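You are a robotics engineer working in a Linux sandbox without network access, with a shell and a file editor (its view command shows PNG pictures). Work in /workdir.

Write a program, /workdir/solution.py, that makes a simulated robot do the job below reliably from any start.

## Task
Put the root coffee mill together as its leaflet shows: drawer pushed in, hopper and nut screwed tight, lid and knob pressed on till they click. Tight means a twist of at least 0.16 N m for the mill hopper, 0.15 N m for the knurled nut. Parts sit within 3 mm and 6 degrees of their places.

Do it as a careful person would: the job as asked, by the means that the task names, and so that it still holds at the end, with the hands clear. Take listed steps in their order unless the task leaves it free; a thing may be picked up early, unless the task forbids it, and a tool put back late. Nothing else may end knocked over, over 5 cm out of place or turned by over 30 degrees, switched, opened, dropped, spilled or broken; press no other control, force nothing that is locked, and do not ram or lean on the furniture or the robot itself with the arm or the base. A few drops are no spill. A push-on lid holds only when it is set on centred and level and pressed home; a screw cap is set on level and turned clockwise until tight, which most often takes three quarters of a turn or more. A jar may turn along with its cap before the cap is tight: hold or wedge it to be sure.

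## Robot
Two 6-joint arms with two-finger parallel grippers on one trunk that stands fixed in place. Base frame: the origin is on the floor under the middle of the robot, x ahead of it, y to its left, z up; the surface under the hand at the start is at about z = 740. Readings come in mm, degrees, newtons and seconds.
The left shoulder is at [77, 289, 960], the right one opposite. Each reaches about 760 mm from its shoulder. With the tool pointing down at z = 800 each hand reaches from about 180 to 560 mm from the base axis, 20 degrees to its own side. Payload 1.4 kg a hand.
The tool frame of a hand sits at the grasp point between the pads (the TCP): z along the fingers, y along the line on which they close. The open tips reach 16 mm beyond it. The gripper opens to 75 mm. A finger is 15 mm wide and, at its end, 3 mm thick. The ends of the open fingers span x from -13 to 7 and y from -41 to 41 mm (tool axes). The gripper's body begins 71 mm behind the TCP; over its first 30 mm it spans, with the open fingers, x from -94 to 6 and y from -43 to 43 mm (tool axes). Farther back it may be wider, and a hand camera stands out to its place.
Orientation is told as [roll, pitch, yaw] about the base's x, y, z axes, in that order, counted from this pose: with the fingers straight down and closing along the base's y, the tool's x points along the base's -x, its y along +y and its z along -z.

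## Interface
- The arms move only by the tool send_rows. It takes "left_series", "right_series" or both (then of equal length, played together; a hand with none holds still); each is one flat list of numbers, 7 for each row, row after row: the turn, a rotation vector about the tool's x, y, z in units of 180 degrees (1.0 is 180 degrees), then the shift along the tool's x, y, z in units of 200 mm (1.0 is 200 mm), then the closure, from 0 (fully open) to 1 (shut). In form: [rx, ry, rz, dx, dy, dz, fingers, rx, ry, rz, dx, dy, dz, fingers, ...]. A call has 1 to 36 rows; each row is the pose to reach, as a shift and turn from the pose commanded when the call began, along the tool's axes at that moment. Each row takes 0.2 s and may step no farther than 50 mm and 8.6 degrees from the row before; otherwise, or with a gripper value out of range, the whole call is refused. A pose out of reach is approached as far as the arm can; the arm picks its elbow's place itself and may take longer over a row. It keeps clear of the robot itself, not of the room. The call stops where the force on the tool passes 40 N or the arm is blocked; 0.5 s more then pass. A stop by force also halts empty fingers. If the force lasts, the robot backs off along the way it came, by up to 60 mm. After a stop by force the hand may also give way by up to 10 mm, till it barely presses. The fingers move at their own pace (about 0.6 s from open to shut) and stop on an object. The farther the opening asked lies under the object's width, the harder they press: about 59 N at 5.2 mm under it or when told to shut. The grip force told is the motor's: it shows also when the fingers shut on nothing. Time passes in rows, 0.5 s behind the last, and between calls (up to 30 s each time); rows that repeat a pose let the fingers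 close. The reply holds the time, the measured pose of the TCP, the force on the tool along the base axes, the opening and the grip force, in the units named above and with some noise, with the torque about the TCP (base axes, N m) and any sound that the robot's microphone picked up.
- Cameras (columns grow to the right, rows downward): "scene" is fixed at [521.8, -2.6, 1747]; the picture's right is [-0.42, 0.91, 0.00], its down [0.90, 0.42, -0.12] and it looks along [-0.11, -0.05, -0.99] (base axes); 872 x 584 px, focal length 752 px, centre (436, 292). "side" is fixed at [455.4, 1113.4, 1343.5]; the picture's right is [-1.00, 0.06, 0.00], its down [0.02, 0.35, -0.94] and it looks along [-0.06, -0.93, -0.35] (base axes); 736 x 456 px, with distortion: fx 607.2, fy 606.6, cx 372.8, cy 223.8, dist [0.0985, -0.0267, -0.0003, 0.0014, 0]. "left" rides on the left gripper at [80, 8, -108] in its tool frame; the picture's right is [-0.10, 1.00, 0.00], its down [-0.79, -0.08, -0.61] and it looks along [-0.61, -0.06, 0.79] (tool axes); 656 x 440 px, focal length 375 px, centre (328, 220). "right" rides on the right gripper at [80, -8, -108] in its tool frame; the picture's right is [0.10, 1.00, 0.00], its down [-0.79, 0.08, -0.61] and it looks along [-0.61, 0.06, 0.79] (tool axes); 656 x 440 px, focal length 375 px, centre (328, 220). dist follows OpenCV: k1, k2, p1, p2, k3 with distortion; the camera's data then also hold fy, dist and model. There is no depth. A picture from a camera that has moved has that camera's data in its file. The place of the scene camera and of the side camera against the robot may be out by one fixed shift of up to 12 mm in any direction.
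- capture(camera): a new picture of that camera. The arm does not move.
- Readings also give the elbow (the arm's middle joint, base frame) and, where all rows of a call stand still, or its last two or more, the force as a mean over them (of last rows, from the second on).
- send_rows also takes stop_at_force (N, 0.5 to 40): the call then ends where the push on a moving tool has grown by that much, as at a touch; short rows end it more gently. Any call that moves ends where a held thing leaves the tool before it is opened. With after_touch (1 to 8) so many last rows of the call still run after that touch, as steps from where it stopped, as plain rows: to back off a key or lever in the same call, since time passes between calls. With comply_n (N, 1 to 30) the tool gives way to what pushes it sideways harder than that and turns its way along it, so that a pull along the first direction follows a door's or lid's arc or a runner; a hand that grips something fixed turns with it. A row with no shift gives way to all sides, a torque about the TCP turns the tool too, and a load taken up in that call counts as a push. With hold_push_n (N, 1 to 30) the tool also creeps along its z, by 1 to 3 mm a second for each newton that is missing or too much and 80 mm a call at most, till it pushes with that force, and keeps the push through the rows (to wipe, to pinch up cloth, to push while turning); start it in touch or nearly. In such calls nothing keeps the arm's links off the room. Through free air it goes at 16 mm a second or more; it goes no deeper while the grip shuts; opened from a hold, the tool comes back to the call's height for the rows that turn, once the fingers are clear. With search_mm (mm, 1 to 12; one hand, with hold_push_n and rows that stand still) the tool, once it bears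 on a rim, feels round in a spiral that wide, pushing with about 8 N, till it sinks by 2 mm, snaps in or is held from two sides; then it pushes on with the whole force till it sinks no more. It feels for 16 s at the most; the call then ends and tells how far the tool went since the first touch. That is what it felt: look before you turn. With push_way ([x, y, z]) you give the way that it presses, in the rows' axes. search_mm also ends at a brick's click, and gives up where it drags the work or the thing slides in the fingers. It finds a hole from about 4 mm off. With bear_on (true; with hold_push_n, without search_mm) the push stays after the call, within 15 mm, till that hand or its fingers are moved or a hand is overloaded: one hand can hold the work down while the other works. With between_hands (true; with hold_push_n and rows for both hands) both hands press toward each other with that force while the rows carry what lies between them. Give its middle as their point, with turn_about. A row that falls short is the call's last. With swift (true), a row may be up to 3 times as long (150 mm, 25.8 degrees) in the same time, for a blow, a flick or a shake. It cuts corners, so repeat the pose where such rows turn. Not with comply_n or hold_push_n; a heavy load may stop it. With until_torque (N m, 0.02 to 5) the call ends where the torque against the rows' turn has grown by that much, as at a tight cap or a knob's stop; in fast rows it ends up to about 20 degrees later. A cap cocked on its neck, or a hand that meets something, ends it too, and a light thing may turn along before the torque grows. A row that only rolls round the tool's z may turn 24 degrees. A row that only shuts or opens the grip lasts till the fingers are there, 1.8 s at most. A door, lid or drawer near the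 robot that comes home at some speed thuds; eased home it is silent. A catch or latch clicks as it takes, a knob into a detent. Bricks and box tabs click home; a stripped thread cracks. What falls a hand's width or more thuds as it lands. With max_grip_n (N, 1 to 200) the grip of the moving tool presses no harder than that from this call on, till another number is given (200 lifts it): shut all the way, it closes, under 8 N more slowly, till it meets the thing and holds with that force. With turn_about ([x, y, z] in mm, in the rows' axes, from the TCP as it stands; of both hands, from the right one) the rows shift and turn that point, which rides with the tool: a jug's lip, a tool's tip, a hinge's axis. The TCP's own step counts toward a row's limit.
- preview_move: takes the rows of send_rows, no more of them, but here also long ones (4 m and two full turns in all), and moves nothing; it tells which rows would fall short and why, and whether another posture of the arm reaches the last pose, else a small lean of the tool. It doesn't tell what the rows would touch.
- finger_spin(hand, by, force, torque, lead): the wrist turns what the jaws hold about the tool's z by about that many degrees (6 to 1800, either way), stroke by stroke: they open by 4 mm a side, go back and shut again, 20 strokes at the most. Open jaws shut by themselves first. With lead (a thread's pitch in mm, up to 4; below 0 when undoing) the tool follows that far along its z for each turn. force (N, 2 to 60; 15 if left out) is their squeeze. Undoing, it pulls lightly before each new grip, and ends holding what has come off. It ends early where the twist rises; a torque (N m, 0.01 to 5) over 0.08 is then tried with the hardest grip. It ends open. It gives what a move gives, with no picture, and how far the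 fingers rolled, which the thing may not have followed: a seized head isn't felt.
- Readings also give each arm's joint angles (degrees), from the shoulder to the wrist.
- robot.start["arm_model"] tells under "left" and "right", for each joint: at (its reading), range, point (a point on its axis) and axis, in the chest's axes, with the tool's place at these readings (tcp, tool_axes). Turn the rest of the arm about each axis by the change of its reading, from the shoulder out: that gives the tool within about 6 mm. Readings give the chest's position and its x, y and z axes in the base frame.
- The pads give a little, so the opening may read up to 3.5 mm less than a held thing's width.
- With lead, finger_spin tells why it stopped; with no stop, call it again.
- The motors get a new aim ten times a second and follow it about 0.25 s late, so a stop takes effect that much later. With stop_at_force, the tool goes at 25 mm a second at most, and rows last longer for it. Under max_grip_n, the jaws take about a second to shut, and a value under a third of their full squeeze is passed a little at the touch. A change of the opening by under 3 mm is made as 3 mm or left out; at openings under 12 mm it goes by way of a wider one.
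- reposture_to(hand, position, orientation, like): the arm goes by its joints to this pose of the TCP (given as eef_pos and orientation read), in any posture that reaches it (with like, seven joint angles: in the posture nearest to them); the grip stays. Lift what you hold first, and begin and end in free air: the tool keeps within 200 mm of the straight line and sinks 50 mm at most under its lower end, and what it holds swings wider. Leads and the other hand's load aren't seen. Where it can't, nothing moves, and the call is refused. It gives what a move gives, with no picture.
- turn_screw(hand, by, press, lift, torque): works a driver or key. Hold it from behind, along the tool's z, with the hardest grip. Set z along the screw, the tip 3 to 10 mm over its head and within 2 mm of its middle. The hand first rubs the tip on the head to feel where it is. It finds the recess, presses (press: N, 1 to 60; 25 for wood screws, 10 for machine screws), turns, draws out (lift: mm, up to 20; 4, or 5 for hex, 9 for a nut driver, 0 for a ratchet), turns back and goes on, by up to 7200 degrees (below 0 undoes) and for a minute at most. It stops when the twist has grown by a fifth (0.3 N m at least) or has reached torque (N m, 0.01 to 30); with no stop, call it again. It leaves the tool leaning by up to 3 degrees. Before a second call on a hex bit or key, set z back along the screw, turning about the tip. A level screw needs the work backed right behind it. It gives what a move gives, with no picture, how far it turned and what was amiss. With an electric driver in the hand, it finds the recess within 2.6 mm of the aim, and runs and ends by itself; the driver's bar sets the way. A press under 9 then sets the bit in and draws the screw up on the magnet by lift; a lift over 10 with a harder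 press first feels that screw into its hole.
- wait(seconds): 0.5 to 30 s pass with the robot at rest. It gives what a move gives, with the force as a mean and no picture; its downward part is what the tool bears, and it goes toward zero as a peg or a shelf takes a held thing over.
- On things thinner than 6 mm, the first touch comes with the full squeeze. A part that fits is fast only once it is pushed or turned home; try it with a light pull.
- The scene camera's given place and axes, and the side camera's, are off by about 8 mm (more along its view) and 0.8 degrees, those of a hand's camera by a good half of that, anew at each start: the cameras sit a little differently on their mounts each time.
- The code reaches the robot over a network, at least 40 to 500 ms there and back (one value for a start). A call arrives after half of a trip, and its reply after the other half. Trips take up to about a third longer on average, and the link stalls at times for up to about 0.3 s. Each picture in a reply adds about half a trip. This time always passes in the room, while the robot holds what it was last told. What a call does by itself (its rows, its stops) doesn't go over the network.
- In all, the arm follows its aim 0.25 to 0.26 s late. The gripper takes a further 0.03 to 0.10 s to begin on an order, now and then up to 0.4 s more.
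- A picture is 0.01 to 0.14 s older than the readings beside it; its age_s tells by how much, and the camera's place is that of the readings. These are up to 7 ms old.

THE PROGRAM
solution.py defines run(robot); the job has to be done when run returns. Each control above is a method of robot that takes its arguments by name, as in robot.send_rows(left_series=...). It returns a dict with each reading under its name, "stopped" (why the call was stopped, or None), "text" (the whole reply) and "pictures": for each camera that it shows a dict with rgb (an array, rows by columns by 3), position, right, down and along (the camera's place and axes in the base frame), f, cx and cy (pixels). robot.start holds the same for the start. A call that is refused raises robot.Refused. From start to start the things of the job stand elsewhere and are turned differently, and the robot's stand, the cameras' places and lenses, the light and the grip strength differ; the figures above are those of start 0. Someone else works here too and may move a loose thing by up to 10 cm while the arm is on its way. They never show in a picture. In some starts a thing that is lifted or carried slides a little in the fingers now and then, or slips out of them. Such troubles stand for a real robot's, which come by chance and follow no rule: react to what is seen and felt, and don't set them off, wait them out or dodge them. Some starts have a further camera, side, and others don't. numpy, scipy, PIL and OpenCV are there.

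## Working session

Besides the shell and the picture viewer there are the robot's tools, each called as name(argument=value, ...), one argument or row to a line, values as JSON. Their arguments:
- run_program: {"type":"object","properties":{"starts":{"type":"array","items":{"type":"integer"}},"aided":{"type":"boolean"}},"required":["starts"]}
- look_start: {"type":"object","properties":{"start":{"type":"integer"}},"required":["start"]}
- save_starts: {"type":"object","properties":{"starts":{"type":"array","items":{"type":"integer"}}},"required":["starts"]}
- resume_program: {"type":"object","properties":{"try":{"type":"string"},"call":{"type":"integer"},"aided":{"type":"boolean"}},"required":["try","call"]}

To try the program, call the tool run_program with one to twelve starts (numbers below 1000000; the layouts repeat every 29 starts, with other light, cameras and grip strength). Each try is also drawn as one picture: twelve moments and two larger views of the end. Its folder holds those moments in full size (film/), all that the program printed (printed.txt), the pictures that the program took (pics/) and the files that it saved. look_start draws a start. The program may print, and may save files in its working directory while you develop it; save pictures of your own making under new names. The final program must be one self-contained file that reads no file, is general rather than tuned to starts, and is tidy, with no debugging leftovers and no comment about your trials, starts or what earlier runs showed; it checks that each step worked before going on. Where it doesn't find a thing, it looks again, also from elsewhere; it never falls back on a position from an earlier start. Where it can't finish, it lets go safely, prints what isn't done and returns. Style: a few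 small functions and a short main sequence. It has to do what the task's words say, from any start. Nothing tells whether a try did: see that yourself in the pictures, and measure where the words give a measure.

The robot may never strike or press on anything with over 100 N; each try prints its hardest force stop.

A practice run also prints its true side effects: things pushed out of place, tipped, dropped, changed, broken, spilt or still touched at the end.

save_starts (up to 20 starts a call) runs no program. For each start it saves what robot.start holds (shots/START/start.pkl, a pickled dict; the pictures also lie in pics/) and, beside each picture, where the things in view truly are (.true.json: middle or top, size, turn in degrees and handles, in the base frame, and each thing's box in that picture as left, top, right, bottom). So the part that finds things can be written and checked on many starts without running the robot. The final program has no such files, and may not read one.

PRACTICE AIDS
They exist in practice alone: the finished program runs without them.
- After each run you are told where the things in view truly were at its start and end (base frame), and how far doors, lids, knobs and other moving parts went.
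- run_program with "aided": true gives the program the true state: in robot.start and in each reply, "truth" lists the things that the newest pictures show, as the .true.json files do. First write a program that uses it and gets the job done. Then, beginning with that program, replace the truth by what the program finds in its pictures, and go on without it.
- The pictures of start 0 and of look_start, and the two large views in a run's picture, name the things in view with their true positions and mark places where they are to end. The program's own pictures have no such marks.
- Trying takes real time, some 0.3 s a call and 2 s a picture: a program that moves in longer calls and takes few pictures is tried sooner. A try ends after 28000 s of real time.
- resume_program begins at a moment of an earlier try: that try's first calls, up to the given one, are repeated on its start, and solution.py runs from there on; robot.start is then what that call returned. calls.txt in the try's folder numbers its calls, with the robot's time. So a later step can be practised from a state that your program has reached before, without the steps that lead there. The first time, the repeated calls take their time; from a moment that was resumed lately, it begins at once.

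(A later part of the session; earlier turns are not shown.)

run_program(
  starts=[268,295,274,275,279,290,283,293,267,269,270,277],
)

```text
start 268: the program ran to its end; ended at 2328 s after 804 calls; force stops 0; side effects: none; picture: runs/057_start268/film.png
truly, at the start (base frame, mm): mill drawer middle [427.0, -162.0, 758.0], turned -10.0 degrees; burr spindle middle [474.0, -268.0, 794.0], turned -166.0 degrees; ring burr middle [543.0, 6.0, 748.0], turned -86.0 degrees; spacer ring middle [672.0, -116.0, 744.0], turned -37.0 degrees; mill crank middle [518.0, 131.0, 753.0], turned -25.0 degrees; mill hopper middle [654.0, 17.0, 765.0], turned -94.0 degrees; hopper lid middle [363.0, -300.0, 749.0], turned -169.0 degrees; knurled nut middle [284.0, -32.0, 748.0], turned -166.0 degrees; crank knob middle [439.0, 67.0, 754.0], turned 171.0 degrees; spindle block middle [474.0, -268.0, 748.0], turned -166.0 degrees; roof peg middle [252.0, -380.0, 760.0], turned -135.0 degrees; leaf drying tray middle [136.0, -305.0, 751.0], turned -135.0 degrees; peg block middle [235.0, -397.0, 751.0], turned -135.0 degrees; roof peg middle [218.0, -414.0, 760.0], turned -135.0 degrees; vent cowl middle [277.0, -475.0, 755.0], turned -135.0 degrees; coffee mill leaflet middle [676.0, -308.0, 873.0], turned -138.0 degrees
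truly, at the end (base frame, mm): mill drawer middle [551.0, -97.0, 770.0], turned -135.0 degrees; burr spindle middle [563.0, -111.0, 856.0], turned 37.0 degrees; ring burr middle [564.0, -111.0, 828.0], turned -87.0 degrees; spacer ring middle [563.0, -111.0, 887.0], turned -100.0 degrees; mill crank middle [540.0, -134.0, 905.0], turned -135.0 degrees; mill hopper middle [564.0, -111.0, 845.0], turned 44.0 degrees; hopper lid middle [564.0, -111.0, 874.0], turned -124.0 degrees; knurled nut middle [563.0, -111.0, 909.0], turned -47.0 degrees; crank knob middle [517.0, -157.0, 915.0], turned 140.0 degrees; root drying tray middle [153.0, -507.0, 751.0], turned -135.0 degrees; roof peg middle [218.0, -414.0, 760.0], turned -135.0 degrees; flower drying tray middle [30.0, -412.0, 751.0], turned -135.0 degrees; vent cowl middle [277.0, -475.0, 755.0], turned -135.0 degrees; peg block middle [235.0, -397.0, 751.0], turned -135.0 degrees; roof peg middle [252.0, -380.0, 760.0], turned -135.0 degrees; leaf drying tray middle [136.0, -305.0, 751.0], turned -135.0 degrees
truly, parts that move: yellow mailer right inner wall turns from 90 (shut) to 0 (open) degrees: 0 at the start, 0 to 0 on the way, 0 at the end; yellow mailer right wall top turns from 90 (shut) to 0 (open) degrees: 0 at the start, 0 to 0 on the way, 0 at the end; yellow mailer right back ear turns from 90 (shut) to 0 (open) degrees: 0 at the start, 0 to 0 on the way, 0 at the end; yellow mailer right outer wall turns from 90 (shut) to 0 (open) degrees: -0 at the start, -0 to -0 on the way, -0 at the end
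Trouble with the spacer: the right arm did not arrive: stopped in row 8 (right hand): the held thing left the tool; the commanded pose is now the measured one
The mill is put together.

start 295: the program ran to its end; ended at 2075 s after 676 calls; force stops 0; side effects: none; picture: runs/057_start295/film.png
truly, at the start (base frame, mm): mill drawer middle [527.0, 46.0, 758.0], turned 173.0 degrees; burr spindle middle [398.0, -218.0, 794.0], turned -137.0 degrees; ring burr middle [291.0, -146.0, 748.0], turned 138.0 degrees; spacer ring middle [447.0, -375.0, 744.0], turned -132.0 degrees; mill crank middle [417.0, -294.0, 753.0], turned 63.0 degrees; mill hopper middle [661.0, -66.0, 765.0], turned 131.0 degrees; hopper lid middle [430.0, -78.0, 749.0], turned 52.0 degrees; knurled nut middle [618.0, -115.0, 748.0], turned -143.0 degrees; crank knob middle [321.0, -235.0, 754.0], turned 76.0 degrees; roof peg middle [216.0, -416.0, 760.0], turned -135.0 degrees; spindle block middle [398.0, -218.0, 748.0], turned -137.0 degrees; peg block middle [199.0, -433.0, 751.0], turned -135.0 degrees; roof peg middle [182.0, -450.0, 760.0], turned -135.0 degrees; vent cowl middle [242.0, -511.0, 755.0], turned -135.0 degrees; leaf drying tray middle [100.0, -341.0, 751.0], turned -135.0 degrees; root drying tray middle [118.0, -542.0, 751.0], turned -135.0 degrees
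truly, at the end (base frame, mm): mill drawer middle [515.0, -133.0, 770.0], turned -135.0 degrees; burr spindle middle [528.0, -147.0, 856.0], turned 37.0 degrees; ring burr middle [528.0, -146.0, 828.0], turned 108.0 degrees; spacer ring middle [528.0, -146.0, 888.0], turned -113.0 degrees; mill crank middle [505.0, -170.0, 905.0], turned -135.0 degrees; mill hopper middle [528.0, -146.0, 845.0], turned 2.0 degrees; hopper lid middle [528.0, -146.0, 874.0], turned 35.0 degrees; knurled nut middle [527.0, -147.0, 909.0], turned -7.0 degrees; crank knob middle [481.0, -193.0, 915.0], turned 91.0 degrees; roof peg middle [182.0, -450.0, 760.0], turned -135.0 degrees; root drying tray middle [118.0, -542.0, 751.0], turned -135.0 degrees; roof peg middle [216.0, -416.0, 760.0], turned -135.0 degrees; vent cowl middle [242.0, -511.0, 755.0], turned -135.0 degrees; peg block middle [199.0, -433.0, 751.0], turned -135.0 degrees; leaf drying tray middle [100.0, -341.0, 751.0], turned -135.0 degrees; drying safe leaflet middle [191.0, -899.0, 873.0], turned -135.0 degrees
truly, parts that move: yellow mailer right inner wall turns from 90 (shut) to 0 (open) degrees: 0 at the start, 0 to 0 on the way, 0 at the end; yellow mailer right wall top turns from 90 (shut) to 0 (open) degrees: 0 at the start, 0 to 0 on the way, 0 at the end; yellow mailer right back ear turns from 90 (shut) to 0 (open) degrees: 0 at the start, 0 to 0 on the way, 0 at the end
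Trouble with the spindle: the right hand is held up
The mill is put together.

start 274: the program ran to its end; ended at 2107 s after 658 calls; force stops 0; side effects: none; picture: runs/057_start274/film.png
truly, at the start (base frame, mm): mill drawer middle [556.0, 115.0, 758.0], turned -55.0 degrees; burr spindle middle [388.0, -169.0, 794.0], turned -137.0 degrees; ring burr middle [435.0, -247.0, 748.0], turned 114.0 degrees; spacer ring middle [293.0, -234.0, 744.0], turned -64.0 degrees; mill crank middle [228.0, -123.0, 753.0], turned 74.0 degrees; mill hopper middle [656.0, 58.0, 765.0], turned 172.0 degrees; hopper lid middle [345.0, 1.0, 749.0], turned 14.0 degrees; knurled nut middle [398.0, -94.0, 748.0], turned -137.0 degrees; crank knob middle [618.0, -87.0, 754.0], turned 18.0 degrees; spindle block middle [388.0, -169.0, 748.0], turned -137.0 degrees; roof peg middle [216.0, -345.0, 760.0], turned -135.0 degrees; peg block middle [199.0, -362.0, 751.0], turned -135.0 degrees; leaf drying tray middle [100.0, -270.0, 751.0], turned -135.0 degrees; roof peg middle [182.0, -379.0, 760.0], turned -135.0 degrees; vent cowl middle [242.0, -440.0, 755.0], turned -135.0 degrees; root drying tray middle [118.0, -472.0, 751.0], turned -135.0 degrees
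truly, at the end (base frame, mm): mill drawer middle [515.0, -62.0, 770.0], turned -135.0 degrees; burr spindle middle [528.0, -76.0, 856.0], turned -143.0 degrees; ring burr middle [528.0, -76.0, 828.0], turned 130.0 degrees; spacer ring middle [528.0, -76.0, 887.0], turned -115.0 degrees; mill crank middle [505.0, -99.0, 905.0], turned -136.0 degrees; mill hopper middle [528.0, -76.0, 845.0], turned -79.0 degrees; hopper lid middle [528.0, -76.0, 874.0], turned -2.0 degrees; knurled nut middle [528.0, -76.0, 909.0], turned -159.0 degrees; crank knob middle [481.0, -122.0, 915.0], turned -29.0 degrees; root drying tray middle [118.0, -472.0, 751.0], turned -135.0 degrees; roof peg middle [182.0, -379.0, 760.0], turned -135.0 degrees; vent cowl middle [242.0, -440.0, 755.0], turned -135.0 degrees; peg block middle [199.0, -362.0, 751.0], turned -135.0 degrees; roof peg middle [216.0, -345.0, 760.0], turned -135.0 degrees; drying safe leaflet middle [191.0, -828.0, 873.0], turned -135.0 degrees; leaf drying tray middle [100.0, -270.0, 751.0], turned -135.0 degrees
truly, parts that move: yellow mailer right inner wall turns from 90 (shut) to 0 (open) degrees: 0 at the start, 0 to 0 on the way, 0 at the end
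The mill is put together.

start 275: the program ran to its end; ended at 2587 s after 883 calls; force stops 0; side effects: none; picture: runs/057_start275/film.png
truly, at the start (base frame, mm): mill drawer middle [657.0, -184.0, 758.0], turned -70.0 degrees; burr spindle middle [434.0, -202.0, 794.0], turned -148.0 degrees; ring burr middle [357.0, -158.0, 748.0], turned -44.0 degrees; spacer ring middle [431.0, 42.0, 744.0], turned -163.0 degrees; mill crank middle [500.0, 152.0, 753.0], turned 85.0 degrees; mill hopper middle [553.0, -294.0, 765.0], turned 114.0 degrees; hopper lid middle [253.0, -122.0, 749.0], turned -58.0 degrees; knurled nut middle [659.0, -52.0, 748.0], turned 168.0 degrees; crank knob middle [419.0, -117.0, 754.0], turned 77.0 degrees; roof peg middle [252.0, -380.0, 760.0], turned -135.0 degrees; spindle block middle [434.0, -202.0, 748.0], turned -148.0 degrees; peg block middle [235.0, -397.0, 751.0], turned -135.0 degrees; roof peg middle [218.0, -414.0, 760.0], turned -135.0 degrees; leaf drying tray middle [136.0, -305.0, 751.0], turned -135.0 degrees; vent cowl middle [277.0, -475.0, 755.0], turned -135.0 degrees; root drying tray middle [153.0, -507.0, 751.0], turned -135.0 degrees
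truly, at the end (base frame, mm): mill drawer middle [550.0, -98.0, 770.0], turned -135.0 degrees; burr spindle middle [563.0, -111.0, 856.0], turned 37.0 degrees; ring burr middle [563.0, -111.0, 828.0], turned -59.0 degrees; spacer ring middle [563.0, -111.0, 887.0], turned 166.0 degrees; mill crank middle [540.0, -134.0, 905.0], turned -136.0 degrees; mill hopper middle [564.0, -111.0, 845.0], turned -94.0 degrees; hopper lid middle [564.0, -111.0, 874.0], turned -132.0 degrees; knurled nut middle [563.0, -112.0, 909.0], turned -84.0 degrees; crank knob middle [517.0, -157.0, 915.0], turned 60.0 degrees; root drying tray middle [153.0, -507.0, 751.0], turned -135.0 degrees; roof peg middle [218.0, -414.0, 760.0], turned -135.0 degrees; vent cowl middle [277.0, -475.0, 755.0], turned -135.0 degrees; peg block middle [235.0, -397.0, 751.0], turned -135.0 degrees; roof peg middle [252.0, -380.0, 760.0], turned -135.0 degrees; leaf drying tray middle [136.0, -305.0, 751.0], turned -135.0 degrees; drying safe leaflet middle [227.0, -863.0, 873.0], turned -135.0 degrees
truly, parts that move: yellow mailer right inner wall turns from 90 (shut) to 0 (open) degrees: 0 at the start, 0 to 0 on the way, 0 at the end; yellow mailer right wall top turns from 90 (shut) to 0 (open) degrees: 0 at the start, 0 to 0 on the way, 0 at the end; yellow mailer right outer wall turns from 90 (shut) to 0 (open) degrees: -0 at the start, -0 to -0 on the way, -0 at the end; yellow mailer right front ear turns from 90 (shut) to 0 (open) degrees: -0 at the start, -0 to -0 on the way, -0 at the end
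Trouble with the spindle: the left hand is held up
Trouble with the spindle: the fingers missed the nut
Trouble with the spindle: the left hand is held up
Trouble with the spindle: the fingers missed the nut
Trouble with the spindle: the fingers missed the nut
The mill is put together.

start 279: the program ran to its end; ended at 2311 s after 683 calls; force stops 0; side effects: none; picture: runs/057_start279/film.png
truly, at the start (base frame, mm): mill drawer middle [631.0, 57.0, 758.0], turned 45.0 degrees; burr spindle middle [423.0, -307.0, 794.0], turned -146.0 degrees; ring burr middle [448.0, -41.0, 748.0], turned -3.0 degrees; spacer ring middle [225.0, -143.0, 744.0], turned 5.0 degrees; mill crank middle [382.0, -110.0, 753.0], turned 156.0 degrees; mill hopper middle [754.0, -90.0, 765.0], turned -67.0 degrees; hopper lid middle [558.0, -255.0, 749.0], turned -131.0 degrees; knurled nut middle [548.0, 44.0, 748.0], turned 167.0 degrees; crank knob middle [408.0, 64.0, 754.0], turned 79.0 degrees; spindle block middle [423.0, -307.0, 748.0], turned -146.0 degrees; roof peg middle [216.0, -416.0, 760.0], turned -135.0 degrees; leaf drying tray middle [100.0, -341.0, 751.0], turned -135.0 degrees; peg block middle [199.0, -433.0, 751.0], turned -135.0 degrees; roof peg middle [182.0, -450.0, 760.0], turned -135.0 degrees; vent cowl middle [242.0, -511.0, 755.0], turned -135.0 degrees
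truly, at the end (base frame, mm): mill drawer middle [515.0, -133.0, 770.0], turned -135.0 degrees; burr spindle middle [528.0, -147.0, 856.0], turned -142.0 degrees; ring burr middle [528.0, -146.0, 828.0], turned -33.0 degrees; spacer ring middle [528.0, -147.0, 887.0], turned -74.0 degrees; mill crank middle [505.0, -169.0, 905.0], turned -136.0 degrees; mill hopper middle [528.0, -146.0, 845.0], turned 26.0 degrees; hopper lid middle [528.0, -146.0, 874.0], turned -160.0 degrees; knurled nut middle [528.0, -147.0, 909.0], turned 126.0 degrees; crank knob middle [481.0, -192.0, 915.0], turned 49.0 degrees; roof peg middle [182.0, -450.0, 760.0], turned -135.0 degrees; root drying tray middle [118.0, -542.0, 751.0], turned -135.0 degrees; vent cowl middle [242.0, -511.0, 755.0], turned -135.0 degrees; roof peg middle [216.0, -416.0, 760.0], turned -135.0 degrees; peg block middle [199.0, -433.0, 751.0], turned -135.0 degrees; leaf drying tray middle [100.0, -341.0, 751.0], turned -135.0 degrees; drying safe leaflet middle [191.0, -899.0, 873.0], turned -135.0 degrees
truly, parts that move: yellow mailer right inner wall turns from 90 (shut) to 0 (open) degrees: 0 at the start, 0 to 0 on the way, 0 at the end; yellow mailer right wall top turns from 90 (shut) to 0 (open) degrees: 0 at the start, 0 to 0 on the way, 0 at the end; yellow mailer right outer wall turns from 90 (shut) to 0 (open) degrees: -0 at the start, -0 to -0 on the way, -0 at the end; yellow mailer right lid wing turns from 90 (shut) to 0 (open) degrees: 0 at the start, 0 to 0 on the way, 0 at the end; yellow mailer right back ear turns from 90 (shut) to 0 (open) degrees: 0 at the start, 0 to 0 on the way, 0 at the end
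The mill is put together.

start 290: the program ran to its end; ended at 2042 s after 679 calls; force stops 0; side effects: none; picture: runs/057_start290/film.png
truly, at the start (base frame, mm): mill drawer middle [452.0, 117.0, 758.0], turned -143.0 degrees; burr spindle middle [376.0, -180.0, 794.0], turned -166.0 degrees; ring burr middle [597.0, -118.0, 748.0], turned 80.0 degrees; spacer ring middle [425.0, 39.0, 744.0], turned -42.0 degrees; mill crank middle [332.0, 39.0, 753.0], turned 14.0 degrees; mill hopper middle [651.0, -40.0, 765.0], turned -172.0 degrees; hopper lid middle [403.0, -62.0, 749.0], turned -170.0 degrees; knurled nut middle [280.0, -126.0, 748.0], turned 88.0 degrees; crank knob middle [581.0, 102.0, 754.0], turned -159.0 degrees; spindle block middle [376.0, -180.0, 748.0], turned -166.0 degrees; roof peg middle [181.0, -380.0, 760.0], turned -135.0 degrees; leaf drying tray middle [65.0, -305.0, 751.0], turned -135.0 degrees; peg block middle [164.0, -397.0, 751.0], turned -135.0 degrees; roof peg middle [147.0, -414.0, 760.0], turned -135.0 degrees; coffee mill leaflet middle [665.0, -279.0, 873.0], turned -131.0 degrees; root coffee carton middle [627.0, 278.0, 750.0], turned -38.0 degrees
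truly, at the end (base frame, mm): mill drawer middle [480.0, -97.0, 770.0], turned -135.0 degrees; burr spindle middle [493.0, -111.0, 856.0], turned 38.0 degrees; ring burr middle [493.0, -111.0, 828.0], turned 125.0 degrees; spacer ring middle [493.0, -111.0, 887.0], turned -69.0 degrees; mill crank middle [470.0, -134.0, 905.0], turned -135.0 degrees; mill hopper middle [493.0, -111.0, 845.0], turned -80.0 degrees; hopper lid middle [493.0, -111.0, 874.0], turned 145.0 degrees; knurled nut middle [492.0, -111.0, 909.0], turned -121.0 degrees; crank knob middle [446.0, -157.0, 915.0], turned -128.0 degrees; roof peg middle [147.0, -414.0, 760.0], turned -135.0 degrees; root drying tray middle [83.0, -507.0, 751.0], turned -135.0 degrees; vent cowl middle [206.0, -475.0, 755.0], turned -135.0 degrees; roof peg middle [181.0, -380.0, 760.0], turned -135.0 degrees; peg block middle [164.0, -397.0, 751.0], turned -135.0 degrees; leaf drying tray middle [65.0, -305.0, 751.0], turned -135.0 degrees; drying safe leaflet middle [156.0, -863.0, 873.0], turned -135.0 degrees
truly, parts that move: yellow mailer right inner wall turns from 90 (shut) to 0 (open) degrees: 0 at the start, 0 to 0 on the way, 0 at the end; yellow mailer right wall top turns from 90 (shut) to 0 (open) degrees: 0 at the start, 0 to 0 on the way, 0 at the end; yellow mailer right lid wing turns from 90 (shut) to 0 (open) degrees: 0 at the start, 0 to 0 on the way, 0 at the end
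The mill is put together.

start 283: the program ran to its end; ended at 2567 s after 865 calls; force stops 3, the hardest at 68 N; side effects: none; picture: runs/057_start283/film.png
truly, at the start (base frame, mm): mill drawer middle [434.0, 115.0, 758.0], turned 168.0 degrees; burr spindle middle [623.0, -198.0, 794.0], turned -106.0 degrees; ring burr middle [541.0, 91.0, 748.0], turned -75.0 degrees; spacer ring middle [355.0, -146.0, 744.0], turned -119.0 degrees; mill crank middle [377.0, -75.0, 753.0], turned 29.0 degrees; mill hopper middle [656.0, 50.0, 765.0], turned 97.0 degrees; hopper lid middle [487.0, -159.0, 749.0], turned 20.0 degrees; knurled nut middle [711.0, 164.0, 748.0], turned -143.0 degrees; crank knob middle [480.0, -30.0, 754.0], turned 122.0 degrees; yellow mailer right front ear middle [372.0, 521.0, 741.0], turned to -0.0 degrees (shut 90.0, open 0.0); root coffee carton middle [397.0, 340.0, 750.0], turned 7.0 degrees; yellow mailer right inner wall middle [455.0, 444.0, 741.0], turned to 0.0 degrees (shut 90.0, open 0.0); yellow mailer right wall top middle [455.0, 477.0, 741.0], turned to 0.0 degrees (shut 90.0, open 0.0); yellow mailer right outer wall middle [455.0, 511.0, 741.0], turned to -0.0 degrees (shut 90.0, open 0.0); yellow mailer front wall middle [371.0, 640.0, 741.0], turned to 0.0 degrees (shut 90.0, open 0.0); yellow mailer middle [455.0, 640.0, 741.0], turned -90.0 degrees
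truly, at the end (base frame, mm): mill drawer middle [558.0, -29.0, 770.0], turned -90.0 degrees; burr spindle middle [577.0, -31.0, 856.0], turned 171.0 degrees; ring burr middle [577.0, -30.0, 828.0], turned -75.0 degrees; spacer ring middle [577.0, -31.0, 887.0], turned -97.0 degrees; mill crank middle [576.0, -63.0, 905.0], turned -91.0 degrees; mill hopper middle [577.0, -30.0, 845.0], turned -110.0 degrees; hopper lid middle [577.0, -30.0, 874.0], turned 57.0 degrees; knurled nut middle [577.0, -31.0, 909.0], turned 84.0 degrees; crank knob middle [575.0, -96.0, 915.0], turned -161.0 degrees; leaf drying tray middle [412.0, -470.0, 751.0], turned -90.0 degrees; root coffee carton middle [397.0, 340.0, 750.0], turned 7.0 degrees; flower drying tray middle [412.0, -620.0, 751.0], turned -90.0 degrees
truly, parts that move: yellow mailer right front ear turns from 90 (shut) to 0 (open) degrees: -0 at the start, -0 to -0 on the way, -0 at the end; yellow mailer right inner wall turns from 90 (shut) to 0 (open) degrees: 0 at the start, 0 to 0 on the way, 0 at the end; yellow mailer right wall top turns from 90 (shut) to 0 (open) degrees: 0 at the start, 0 to 0 on the way, 0 at the end; yellow mailer right outer wall turns from 90 (shut) to 0 (open) degrees: -0 at the start, -0 to -0 on the way, -0 at the end; yellow mailer front wall turns from 90 (shut) to 0 (open) degrees: 0 at the start, 0 to 0 on the way, 0 at the end
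Trouble with the lid: the lid does not click
Trouble with the lid: the right arm did not arrive: stopped in row 15 (right hand): the force on the tool passed its limit at 68 N (the readings are from after the stop); the commanded pose is now the measured one
Trouble with the lid: the right arm did not arrive: stopped in row 4 (right hand): the force on the tool passed its limit at 52 N (the readings are from after the stop); the commanded pose is now the measured one
The mill is put together.

start 293: the program ran to its end; ended at 2209 s after 674 calls; force stops 0; side effects: none; picture: runs/057_start293/film.png
truly, at the start (base frame, mm): mill drawer middle [576.0, 80.0, 758.0], turned -179.0 degrees; burr spindle middle [497.0, -313.0, 794.0], turned -143.0 degrees; ring burr middle [437.0, -264.0, 748.0], turned 63.0 degrees; spacer ring middle [313.0, -37.0, 744.0], turned 108.0 degrees; mill crank middle [290.0, -202.0, 753.0], turned -73.0 degrees; mill hopper middle [666.0, -25.0, 765.0], turned 133.0 degrees; hopper lid middle [323.0, -309.0, 749.0], turned -169.0 degrees; knurled nut middle [407.0, -61.0, 748.0], turned 39.0 degrees; crank knob middle [482.0, 12.0, 754.0], turned -104.0 degrees; roof peg middle [216.0, -416.0, 760.0], turned -135.0 degrees; spindle block middle [497.0, -313.0, 748.0], turned -143.0 degrees; peg block middle [199.0, -433.0, 751.0], turned -135.0 degrees; roof peg middle [182.0, -450.0, 760.0], turned -135.0 degrees; leaf drying tray middle [100.0, -341.0, 751.0], turned -135.0 degrees; vent cowl middle [242.0, -511.0, 755.0], turned -135.0 degrees; coffee mill leaflet middle [660.0, -393.0, 873.0], turned -132.0 degrees
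truly, at the end (base frame, mm): mill drawer middle [515.0, -133.0, 770.0], turned -135.0 degrees; burr spindle middle [528.0, -147.0, 856.0], turned -144.0 degrees; ring burr middle [529.0, -146.0, 828.0], turned 78.0 degrees; spacer ring middle [528.0, -147.0, 887.0], turned 74.0 degrees; mill crank middle [505.0, -169.0, 905.0], turned -136.0 degrees; mill hopper middle [528.0, -146.0, 845.0], turned -74.0 degrees; hopper lid middle [528.0, -146.0, 874.0], turned -110.0 degrees; knurled nut middle [528.0, -147.0, 909.0], turned -28.0 degrees; crank knob middle [481.0, -192.0, 915.0], turned -124.0 degrees; roof peg middle [182.0, -450.0, 760.0], turned -135.0 degrees; root drying tray middle [118.0, -542.0, 751.0], turned -135.0 degrees; roof peg middle [216.0, -416.0, 760.0], turned -135.0 degrees; vent cowl middle [242.0, -511.0, 755.0], turned -135.0 degrees; peg block middle [199.0, -433.0, 751.0], turned -135.0 degrees; flower drying tray middle [-6.0, -447.0, 751.0], turned -135.0 degrees; leaf drying tray middle [100.0, -341.0, 751.0], turned -135.0 degrees
truly, parts that move: yellow mailer right inner wall turns from 90 (shut) to 0 (open) degrees: 0 at the start, 0 to 0 on the way, 0 at the end; yellow mailer right wall top turns from 90 (shut) to 0 (open) degrees: 0 at the start, 0 to 0 on the way, 0 at the end; yellow mailer right back ear turns from 90 (shut) to 0 (open) degrees: 0 at the start, 0 to 0 on the way, 0 at the end; yellow mailer right outer wall turns from 90 (shut) to 0 (open) degrees: -0 at the start, -0 to -0 on the way, -0 at the end; yellow mailer right front ear turns from 90 (shut) to 0 (open) degrees: -0 at the start, -0 to -0 on the way, -0 at the end
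The mill is put together.

start 267: the program ran to its end; ended at 2239 s after 732 calls; force stops 0; side effects: none; picture: runs/057_start267/film.png
truly, at the start (base frame, mm): mill drawer middle [681.0, -57.0, 758.0], turned 60.0 degrees; burr spindle middle [438.0, -216.0, 794.0], turned -113.0 degrees; ring burr middle [376.0, -274.0, 748.0], turned 104.0 degrees; spacer ring middle [398.0, -96.0, 744.0], turned 28.0 degrees; mill crank middle [322.0, -118.0, 753.0], turned -92.0 degrees; mill hopper middle [624.0, -173.0, 765.0], turned 139.0 degrees; hopper lid middle [480.0, 31.0, 749.0], turned 112.0 degrees; knurled nut middle [324.0, -10.0, 748.0], turned 157.0 degrees; crank knob middle [581.0, 18.0, 754.0], turned -86.0 degrees; spindle block middle [438.0, -216.0, 748.0], turned -113.0 degrees; roof peg middle [181.0, -380.0, 760.0], turned -135.0 degrees; peg block middle [164.0, -397.0, 751.0], turned -135.0 degrees; roof peg middle [147.0, -414.0, 760.0], turned -135.0 degrees; vent cowl middle [206.0, -475.0, 755.0], turned -135.0 degrees; leaf drying tray middle [65.0, -305.0, 751.0], turned -135.0 degrees; coffee mill leaflet middle [720.0, -305.0, 873.0], turned -132.0 degrees
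truly, at the end (base frame, mm): mill drawer middle [480.0, -97.0, 770.0], turned -135.0 degrees; burr spindle middle [493.0, -111.0, 856.0], turned -53.0 degrees; ring burr middle [493.0, -111.0, 828.0], turned 134.0 degrees; spacer ring middle [493.0, -111.0, 887.0], turned 48.0 degrees; mill crank middle [469.0, -134.0, 905.0], turned -136.0 degrees; mill hopper middle [493.0, -111.0, 845.0], turned -86.0 degrees; hopper lid middle [493.0, -111.0, 874.0], turned -87.0 degrees; knurled nut middle [492.0, -112.0, 909.0], turned 138.0 degrees; crank knob middle [446.0, -157.0, 915.0], turned -90.0 degrees; roof peg middle [147.0, -414.0, 760.0], turned -135.0 degrees; root drying tray middle [83.0, -507.0, 751.0], turned -135.0 degrees; vent cowl middle [206.0, -475.0, 755.0], turned -135.0 degrees; roof peg middle [181.0, -380.0, 760.0], turned -135.0 degrees; peg block middle [164.0, -397.0, 751.0], turned -135.0 degrees; leaf drying tray middle [65.0, -305.0, 751.0], turned -135.0 degrees; drying safe leaflet middle [156.0, -863.0, 873.0], turned -135.0 degrees
truly, parts that move: yellow mailer right inner wall turns from 90 (shut) to 0 (open) degrees: 0 at the start, 0 to 0 on the way, 0 at the end; yellow mailer right wall top turns from 90 (shut) to 0 (open) degrees: 0 at the start, 0 to 0 on the way, 0 at the end; yellow mailer right lid wing turns from 90 (shut) to 0 (open) degrees: 0 at the start, 0 to 0 on the way, 0 at the end; yellow mailer right outer wall turns from 90 (shut) to 0 (open) degrees: -0 at the start, -0 to -0 on the way, -0 at the end; yellow mailer right back ear turns from 90 (shut) to 0 (open) degrees: 0 at the start, 0 to 0 on the way, 0 at the end
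Trouble with the lid: the right arm did not arrive: stopped in row 7 (right hand): the held thing left the tool; the commanded pose is now the measured one
Trouble with the lid: the left arm did not arrive: stopped in row 8 (left hand): the held thing left the tool; the commanded pose is now the measured one
Trouble with the lid: the left arm did not arrive: stopped in row 8 (left hand): the held thing left the tool; the commanded pose is now the measured one
The mill is put together.

start 269: the program ran to its end; ended at 1976 s after 671 calls; force stops 0; side effects: none; picture: runs/057_start269/film.png
truly, at the start (base frame, mm): mill drawer middle [511.0, 97.0, 758.0], turned 46.0 degrees; burr spindle middle [423.0, -150.0, 794.0], turned -164.0 degrees; ring burr middle [485.0, -316.0, 748.0], turned 98.0 degrees; spacer ring middle [387.0, -255.0, 744.0], turned 42.0 degrees; mill crank middle [443.0, 32.0, 753.0], turned -54.0 degrees; mill hopper middle [672.0, -91.0, 765.0], turned 130.0 degrees; hopper lid middle [357.0, -8.0, 749.0], turned -66.0 degrees; knurled nut middle [649.0, 47.0, 748.0], turned 9.0 degrees; crank knob middle [608.0, 160.0, 754.0], turned 120.0 degrees; spindle block middle [423.0, -150.0, 748.0], turned -164.0 degrees; roof peg middle [216.0, -345.0, 760.0], turned -135.0 degrees; peg block middle [199.0, -362.0, 751.0], turned -135.0 degrees; leaf drying tray middle [100.0, -270.0, 751.0], turned -135.0 degrees; roof peg middle [182.0, -379.0, 760.0], turned -135.0 degrees; vent cowl middle [242.0, -440.0, 755.0], turned -135.0 degrees; root drying tray middle [118.0, -472.0, 751.0], turned -135.0 degrees
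truly, at the end (base frame, mm): mill drawer middle [515.0, -62.0, 770.0], turned -135.0 degrees; burr spindle middle [528.0, -76.0, 856.0], turned -142.0 degrees; ring burr middle [528.0, -76.0, 828.0], turned 128.0 degrees; spacer ring middle [528.0, -76.0, 887.0], turned 56.0 degrees; mill crank middle [505.0, -99.0, 905.0], turned -135.0 degrees; mill hopper middle [528.0, -76.0, 845.0], turned -107.0 degrees; hopper lid middle [528.0, -76.0, 874.0], turned -80.0 degrees; knurled nut middle [527.0, -76.0, 909.0], turned 1.0 degrees; crank knob middle [482.0, -122.0, 915.0], turned 152.0 degrees; root drying tray middle [118.0, -472.0, 751.0], turned -135.0 degrees; roof peg middle [182.0, -379.0, 760.0], turned -135.0 degrees; vent cowl middle [242.0, -440.0, 755.0], turned -135.0 degrees; roof peg middle [216.0, -345.0, 760.0], turned -135.0 degrees; peg block middle [199.0, -362.0, 751.0], turned -135.0 degrees; drying safe leaflet middle [191.0, -828.0, 873.0], turned -135.0 degrees; leaf drying tray middle [100.0, -270.0, 751.0], turned -135.0 degrees
truly, parts that move: yellow mailer right inner wall turns from 90 (shut) to 0 (open) degrees: 0 at the start, 0 to 0 on the way, 0 at the end; yellow mailer right wall top turns from 90 (shut) to 0 (open) degrees: 0 at the start, 0 to 0 on the way, 0 at the end; yellow mailer right outer wall turns from 90 (shut) to 0 (open) degrees: -0 at the start, -0 to -0 on the way, -0 at the end
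The mill is put together.

start 270: the program ran to its end; ended at 2273 s after 725 calls; force stops 0; side effects: none; picture: runs/057_start270/film.png
truly, at the start (base frame, mm): mill drawer middle [537.0, 79.0, 758.0], turned -68.0 degrees; burr spindle middle [388.0, -200.0, 794.0], turned -161.0 degrees; ring burr middle [418.0, 160.0, 748.0], turned 65.0 degrees; spacer ring middle [424.0, -102.0, 744.0], turned -90.0 degrees; mill crank middle [535.0, -209.0, 753.0], turned -92.0 degrees; mill hopper middle [670.0, 113.0, 765.0], turned -33.0 degrees; hopper lid middle [380.0, -4.0, 749.0], turned 162.0 degrees; knurled nut middle [470.0, -14.0, 748.0], turned 133.0 degrees; crank knob middle [504.0, 213.0, 754.0], turned -54.0 degrees; spindle block middle [388.0, -200.0, 748.0], turned -161.0 degrees; roof peg middle [216.0, -345.0, 760.0], turned -135.0 degrees; leaf drying tray middle [100.0, -270.0, 751.0], turned -135.0 degrees; peg block middle [199.0, -362.0, 751.0], turned -135.0 degrees; roof peg middle [182.0, -379.0, 760.0], turned -135.0 degrees; vent cowl middle [242.0, -440.0, 755.0], turned -135.0 degrees
truly, at the end (base frame, mm): mill drawer middle [514.0, -63.0, 770.0], turned -135.0 degrees; burr spindle middle [528.0, -76.0, 856.0], turned -143.0 degrees; ring burr middle [528.0, -75.0, 828.0], turned 49.0 degrees; spacer ring middle [528.0, -76.0, 887.0], turned -88.0 degrees; mill crank middle [505.0, -99.0, 905.0], turned -136.0 degrees; mill hopper middle [528.0, -76.0, 845.0], turned 75.0 degrees; hopper lid middle [528.0, -76.0, 874.0], turned 132.0 degrees; knurled nut middle [528.0, -76.0, 909.0], turned -12.0 degrees; crank knob middle [481.0, -122.0, 915.0], turned -24.0 degrees; root drying tray middle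 [118.0, -472.0, 751.0], turned -135.0 degrees; roof peg middle [182.0, -379.0, 760.0], turned -135.0 degrees; vent cowl middle [242.0, -440.0, 755.0], turned -135.0 degrees; peg block middle [199.0, -362.0, 751.0], turned -135.0 degrees; roof peg middle [216.0, -345.0, 760.0], turned -135.0 degrees; drying safe leaflet middle [191.0, -828.0, 873.0], turned -135.0 degrees; leaf drying tray middle [100.0, -270.0, 751.0], turned -135.0 degrees
truly, parts that move: yellow mailer right inner wall turns from 90 (shut) to 0 (open) degrees: 0 at the start, 0 to 0 on the way, 0 at the end; yellow mailer right wall top turns from 90 (shut) to 0 (open) degrees: 0 at the start, 0 to 0 on the way, 0 at the end; yellow mailer right outer wall turns from 90 (shut) to 0 (open) degrees: -0 at the start, -0 to -0 on the way, -0 at the end; yellow mailer right back ear turns from 90 (shut) to 0 (open) degrees: 0 at the start, 0 to 0 on the way, 0 at the end
The mill is put together.

start 277: the program ran to its end; ended at 1693 s after 580 calls; force stops 0; side effects: none; picture: runs/057_start277/film.png
truly, at the start (base frame, mm): mill drawer middle [495.0, 37.0, 758.0], turned 101.0 degrees; burr spindle middle [484.0, -286.0, 794.0], turned -132.0 degrees; ring burr middle [684.0, -82.0, 748.0], turned 38.0 degrees; spacer ring middle [520.0, -222.0, 744.0], turned -95.0 degrees; mill crank middle [348.0, -206.0, 753.0], turned -39.0 degrees; mill hopper middle [585.0, -163.0, 765.0], turned 81.0 degrees; hopper lid middle [212.0, -116.0, 749.0], turned 84.0 degrees; knurled nut middle [361.0, 91.0, 748.0], turned 46.0 degrees; crank knob middle [421.0, 136.0, 754.0], turned 129.0 degrees; roof peg middle [181.0, -380.0, 760.0], turned -135.0 degrees; spindle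 block middle [484.0, -286.0, 748.0], turned -132.0 degrees; peg block middle [164.0, -397.0, 751.0], turned -135.0 degrees; leaf drying tray middle [65.0, -305.0, 751.0], turned -135.0 degrees; roof peg middle [147.0, -414.0, 760.0], turned -135.0 degrees; vent cowl middle [206.0, -475.0, 755.0], turned -135.0 degrees
truly, at the end (base frame, mm): mill drawer middle [480.0, -97.0, 770.0], turned -135.0 degrees; burr spindle middle [493.0, -111.0, 856.0], turned 126.0 degrees; ring burr middle [493.0, -111.0, 828.0], turned 88.0 degrees; spacer ring middle [493.0, -111.0, 888.0], turned -104.0 degrees; mill crank middle [469.0, -134.0, 905.0], turned -137.0 degrees; mill hopper middle [493.0, -111.0, 845.0], turned -89.0 degrees; hopper lid middle [493.0, -111.0, 874.0], turned 157.0 degrees; knurled nut middle [492.0, -112.0, 909.0], turned -139.0 degrees; crank knob middle [445.0, -156.0, 915.0], turned 99.0 degrees; roof peg middle [147.0, -414.0, 760.0], turned -135.0 degrees; vent cowl middle [206.0, -475.0, 755.0], turned -135.0 degrees; root drying tray middle [83.0, -507.0, 751.0], turned -135.0 degrees; roof peg middle [181.0, -380.0, 760.0], turned -135.0 degrees; peg block middle [164.0, -397.0, 751.0], turned -135.0 degrees; leaf drying tray middle [65.0, -305.0, 751.0], turned -135.0 degrees; drying safe leaflet middle [156.0, -863.0, 873.0], turned -135.0 degrees
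truly, parts that move: yellow mailer right inner wall turns from 90 (shut) to 0 (open) degrees: 0 at the start, 0 to 0 on the way, 0 at the end; yellow mailer right lid wing turns from 90 (shut) to 0 (open) degrees: 0 at the start, 0 to 0 on the way, 0 at the end; yellow mailer right wall top turns from 90 (shut) to 0 (open) degrees: 0 at the start, 0 to 0 on the way, 0 at the end; yellow mailer right front ear turns from 90 (shut) to 0 (open) degrees: -0 at the start, -0 to -0 on the way, -0 at the end; yellow mailer right outer wall turns from 90 (shut) to 0 (open) degrees: -0 at the start, -0 to -0 on the way, -0 at the end
The mill is put together.
```

```bash
cd /workdir; cp -r src /tmp/src_057; grep -n "STEP press_on lid" -A400 runs/057_start283/dbg.txt | grep -v "  fit \|  follow" | sed -n 1,110p | cut -c1-200
```

```text
387:[265] t=832 STEP press_on lid
388-[265] CARRY lid right pitch 45 45 cost 3.5 tip 10 SEAT
394-[267] t=840 descend
402-[273] t=858 take
406-[277] t=870 lower lid
409-[278]    AT [  7.5   3.  183.3] [1.4 1.7] yaw -165.4 gap 24.6 lag [-0.  -0.1 -0.1 -0.  -0.  -0. ]
412-[279]    AT [  7.6   3.1 183.5] [1.6 1.8] yaw -165.5 gap 24.6 lag [-0.  -0.1 -0.1 -0.  -0.  -0. ]
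416-[281]    AT [  0.4   1.2 180.3] [0.1 0.3] yaw -165.1 gap 24.6 lag [ 0.1 -0.   0.1 -0.2 -0.1 -0. ]
419-[282]    AT [  0.3   1.3 180.4] [0.1 0.3] yaw -165.1 gap 24.6 lag [ 0.1 -0.   0.1 -0.2 -0.1 -0. ]
422-[283]    AT [  0.4   1.3 180.5] [0.2 0.3] yaw -165.1 gap 24.6 lag [ 0.1 -0.   0.1 -0.2 -0.1 -0. ]
426-[285]    AT [  0.4   1.3 171.7] [-0.1  0.3] yaw -165.1 gap 24.6 lag [ 0.  -0.1 -0.1  0.1  0.1 -0. ]
430-[287]    AT [  0.4  -0.1 174.7] [0. 0.] yaw -164.9 gap 24.6 lag [-0.   0.  -0.  -0.1 -0.   0.1]
434-[289]    AT [ -0.8  -2.  167.1] [-0.1  0.3] yaw -164.9 gap 24.6 lag [ 0.   0.2  0.3  0.1 -0.1 -0.1]
435-[289]    LEAN
438-[291]    AT [  0.6  -1.5 165.5] [-0.5  0.8] yaw -164.7 gap 24.6 lag [-0.1  2.4  1.7  4.7 -0.1  0.3]
442-[293]    AT [  0.3  -1.4 173. ] [-0.1  0.1] yaw -164.9 gap 24.6 lag [-0.1 -0.1  0.2 -0.2  0.1  0. ]
446-[295]    AT [ -1.   -1.7 174.5] [ 0.  -0.1] yaw -164.9 gap 24.6 lag [-0.1  0.  -0.1  0.2  0.   0. ]
450-[297]    AT [ -1.   -1.5 174.5] [-0. -0.] yaw -164.9 gap 24.6 lag [-0.1  0.  -0.1  0.1  0.   0.1]
454-[299]    AT [ -1.9  -1.8 166.9] [-0.1 -0.3] yaw -165.0 gap 24.6 lag [-0.1  0.4  0.1 -0.   0.1 -0. ]
455-[299]    LEAN
458-[301]    AT [ -0.9  -1.  165.3] [-0.4  0.2] yaw -164.9 gap 24.6 lag [-0.   2.3  2.   4.7 -0.   0.2]
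462-[303]    AT [ -1.2  -1.7 172.2] [-0.1  0. ] yaw -164.8 gap 24.6 lag [-0.1 -0.   0.   0.1  0.   0.1]
466-[305]    AT [ -3.   -2.2 175. ] [-0.1  0. ] yaw -165.0 gap 24.6 lag [-0.1 -0.1  0.2 -0.1 -0.   0. ]
470-[307]    AT [ -2.7  -2.6 166.7] [-0.5  0.8] yaw -164.8 gap 24.6 lag [-0.1  0.3  0.3 -0.3  0.   0.1]
471-[307]    LEAN
474-[309]    AT [ -1.6  -1.4 164.8] [-0.8  1.4] yaw -164.8 gap 24.6 lag [-0.   2.4  1.8  4.8 -0.1  0.2]
478-[312]    AT [ -4.9  -3.5 166.6] [ 0.1 -0.9] yaw -164.9 gap 24.6 lag [-0.1  0.5  0.5 -0.   0.   0. ]
479-[312]    LEAN
482-[314]    AT [ -3.9  -3.1 165.1] [-0.3 -0.4] yaw -164.8 gap 24.6 lag [-0.1  2.4  1.8  5.1  0.   0.2]
486-[316]    AT [ -3.3  -2.2 171.9] [-0.8  2.2] yaw -165.1 gap 24.6 lag [-0.1 -0.3  0.4 -0.1  0.1 -0. ]
490-[318]   SLID 0.23 0.65 [-1.1 -1.1 -0.2 -3.5  5.6 -0. ]
491-[318]    AT [  1.1  -0.8 169. ] [-0.4  1.1] yaw -165.0 gap 24.6 lag [-0.1  0.1 -0.2 -0.1  0.2 -0.1]
495-[320]    AT [  0.9  -0.2 169.4] [-0.1  0.4] yaw -165.0 gap 24.6 lag [-0.  -0.   0.2 -0.6 -0.  -0. ]
500-[323]    AT [ -3.3  -1.9 165.8] [-0.  -0.4] yaw -164.9 gap 24.6 lag [-0.1  0.4  0.4  0.2  0.   0. ]
501-[323]    LEAN
504-[325]   (wide) 0.60 0.67 [-1.7 -1.1  0.2 -4.5  6.7 -0. ]
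505-[325]    AT [ -0.2   0.5 165.1] [-2.6  6.7] yaw -165.2 gap 24.4 lag [-0.   2.5  1.6  5.5  0.   0.1]
509-[327]   SLID 0.20 0.66 [-3.2 -2.   0.3 -5.6  8.6 -0. ]
510-[327]    AT [  2.1  -0.2 169.2] [-1.   2.9] yaw -164.8 gap 24.4 lag [-0.  -0.1  0.1 -0.3  0.   0. ]
514-[329]    AT [ -0.4  -2.1 169.6] [-0.1  0.1] yaw -164.7 gap 24.4 lag [-0.  -0.1  0.2 -0.3 -0.2  0.1]
518-[331]    AT [ -2.1  -3.2 164.8] [ 0.3 -1.1] yaw -164.8 gap 24.4 lag [-0.1  0.4  0.1  0.4 -0.  -0.1]
519-[331]    LEAN
522-[333]   SLID 0.30 0.49 [-2.9 -1.4 -0.8 -2.3  3.1  0.2]
523-[333]    AT [  1.3  -1.6 163.3] [-1.3  2.9] yaw -164.6 gap 24.4 lag [-0.   2.5  1.6  6.6 -0.1  0.1]
527-[335]    AT [  0.8  -2.8 167.5] [-0.2  0.5] yaw -164.7 gap 24.4 lag [-0.  -0.1  0.1 -0.2 -0.1  0. ]
531-[337]    AT [ -1.7   0.2 170.3] [0.2 0.1] yaw -164.9 gap 24.4 lag [ 0.   0.1 -0.1 -0.2 -0.2  0. ]
535-[339]    AT [ -3.3  -1.7 163.9] [ 0.3 -0.7] yaw -164.9 gap 24.4 lag [-0.   0.2  0.3  0.3 -0.  -0. ]
536-[339]    LEAN
539-[341]   SLID 0.46 0.59 [ 2.4  1.1  1.  -1.   2.3 -0. ]
540-[341]    AT [ -5.7  -1.6 161.7] [-0.5  2. ] yaw -164.9 gap 24.4 lag [ 0.1  2.3  1.9  7.  -0.2  0.1]
544-[343]    AT [ -1.2   0.  166.1] [-0.1  0.4] yaw -164.9 gap 24.4 lag [ 0.  -0.1 -0.  -0.2 -0.   0. ]
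548-[345]    AT [ -2.8  -1.1 168.7] [0.1 0.1] yaw -165.0 gap 24.1 lag [ 0.1 -0.1 -0.1  0.1 -0.2 -0.1]
552-[347]    AT [ -5.8  -2.7 163.8] [-0.2 -0.2] yaw -164.8 gap 24.1 lag [ 0.1  0.2  0.4  0.2 -0.  -0. ]
553-[347]    LEAN
556-[349]    AT [ -5.6  -2.5 163.5] [-0.3  0.2] yaw -164.8 gap 24.1 lag [-0.   2.5  1.7  7.3 -0.2 -0. ]
560-[351]    AT [ -2.6  -1.4 168.2] [-0.   0.2] yaw -165.0 gap 24.1 lag [ 0.   0.  -0.1  0.1 -0.  -0. ]
564-[353]    AT [  0.   -0.1 170. ] [-0.1 -0. ] yaw -164.9 gap 24.1 lag [-0.  -0.   0.  -0.1 -0.   0.1]
568-[355]    AT [  0.8   0.  156.1] [-0.2  0.2] yaw -164.8 gap 24.1 lag [ 0.  -0.  -0.1 -0.1 -0.1  0. ]
572-[357]    AT [  0.3   0.1 149.3] [-0.2  0.1] yaw -164.9 gap 24.1 lag [-0.  -0.1  0.1 -0.1  0.   0.1]
576-[359]    AT [  1.   -0.2 142.4] [-0.1  0.3] yaw -164.8 gap 24.1 lag [ 0.  -0.1  0.1 -0.3 -0.2  0.1]
580-[361]    AT [ -0.3  -0.2 126.6] [ 0.3 -0.4] yaw -165.2 gap 24.1 lag [-0.1  0.6  0.1 -0.4  0.1 -0.2]
581-[363]    PRESS [  0.8   0.2 125.2] [ 0.2 -0. ] yaw -165.1 F [-0.6, -2.4, 2.8]
582-[364] EVENT {'stopped': 'stopped in row 28 (right hand): the arm was blocked; the commanded pose is now the measured one'}
583-[364]    PRESS [ -0.    0.4 126.2] [ 0.3 -0.2] yaw -165.1 F [-0.1, 0.2, 1.4]
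584-[364] TROUBLE the lid does not click
585-[364] t=1108 recover
587-[366] t=1115 put_down
588-[367] EVENT {'stopped': 'stopped in row 15 (right hand): the force on the tool passed its limit at 68 N (the readings are from after th'}
589-[367] TROUBLE the right arm did not arrive: stopped in row 15 (right hand): the force on the tool passed its limit at 68 N (the readings are from after the stop); the commanded pose is now the mea
590-[367] t=1119 recover
592-[369] t=1126 put_down
593-[370] EVENT {'stopped': 'stopped in row 4 (right hand): the force on the tool passed its limit at 52 N (the readings are from after the'}
594-[370] TROUBLE the right arm did not arrive: stopped in row 4 (right hand): the force on the tool passed its limit at 52 N (the readings are from after the stop); the commanded pose is now the meas
595-[370] t=1127 recover
597-[372] t=1134 put_down
599-[374] EVENT {'stopped': 'stopped in row 3 (right hand): the force on the tool passed its limit at 50 N (the readings are from after the'}
600-[374] TROUBLE the right arm did not arrive: stopped in row 3 (right hand): the force on the tool passed its limit at 50 N (the readings are from after the stop); the commanded pose is now the meas
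602-[378] t=1148 survey
604-[381]    DOUBTFUL {'lid'}
605-[381] t=1157 survey
606-[382]    DOUBTFUL {'lid'}
645-[388]    EXAM lid True [ 489.6 -156.3  748.8] -> [ 492.  -158.3  748.9] tilt 0
646-[388] CARRY lid right pitch 45 45 cost 3.7 tip 10 SEAT
652-[390] t=1192 descend
660-[396] t=1209 take
664-[400] t=1220 lower lid
667-[401]    AT [  3.2  -2.7 176.5] [0.1 1.1] yaw -149.7 gap 24.6 lag [-0.  -0.1 -0.  -0.2  0.  -0.1]
670-[402]    AT [  3.2  -2.7 176.5] [0.1 1.1] yaw -149.7 gap 24.6 lag [-0.  -0.1 -0.  -0.2  0.  -0.1]
674-[404]    AT [  3.   -2.  173.4] [-0.   0.2] yaw -149.6 gap 24.6 lag [-0.1  0.1 -0.3 -0.  -0.   0.1]
678-[406]    AT [ -0.9  -0.  174.3] [-0.3 -0.1] yaw -150.0 gap 24.6 lag [-0.1 -0.1  0.1  0.1  0.2  0.1]
682-[408]    AT [ -0.3  -0.3 175.6] [-0.1 -0.2] yaw -149.9 gap 24.6 lag [-0.   0.1 -0.1  0.1  0.   0.1]
686-[410]    AT [  0.8   0.8 161.7] [-0.2  0.3] yaw -150.0 gap 24.6 lag [-0.   0.1 -0.3 -0.   0.2  0.1]
690-[412]    AT [ -0.8  -0.3 160.1] [-0.1 -0.2] yaw -150.0 gap 24.6 lag [-0.   0.   0.3 -0.2  0.1  0. ]
694-[414]    AT [ -0.1  -0.2 150.8] [ 0. -0.] yaw -150.3 gap 24.6 lag [-0.   0.   0.1 -0.1  0.1 -0.1]
698-[416]    AT [  0.2  -0.1 144.5] [ 0.  -0.1] yaw -150.1 gap 24.6 lag [-0.   0.1  0.  -0.1 -0.  -0. ]
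702-[418]    AT [ -0.3  -0.2 126.7] [-0.  -0.4] yaw -150.4 gap 24.6 lag [-0.   0.4  0.3 -0.3  0.2 -0.1]
703-[420]    PRESS [  0.4   0.2 125.5] [-0.1 -0.2] yaw -150.4 F [-0.1, 0.6, 2.6]
704-[421]    PRESS [  1.5   0.5 124.3] [-0.1  0.1] yaw -150.4 F [0.3, -0.1, 7.5]
705-[422]    PRESS [  1.4   0.6 124.1] [-0.1  0.1] yaw -150.4 F [-2.8, -2.1, 6.1]
706-[423] EVENT {'heard': 'snap'}
707-[423]    PRESS [  1.1   1.  123.4] [-0.1  0.2] yaw -150.4 F [-3.7, -1.8, 5.9]
708-[424]    PRESS [  0.   -0.3 125.7] [ 0.  -0.2] yaw -150.5 F [0.7, -0.8, 0.2]
709-[424] t=1290 leave lid
711-[427] t=1297 check lid
714-[428]    SEEN lid [  0.1  -0.  125.5] [ 0.  -0.1] yaw -150.5
715-[428] t=1297 STEP set_on spacer
716-[428] CARRY spacer left pitch 45 45 cost 3.7 tip 2 SEAT
723-[433] t=1319 descend
731-[439] t=1335 take
736-[444] t=1352 lower spacer
```

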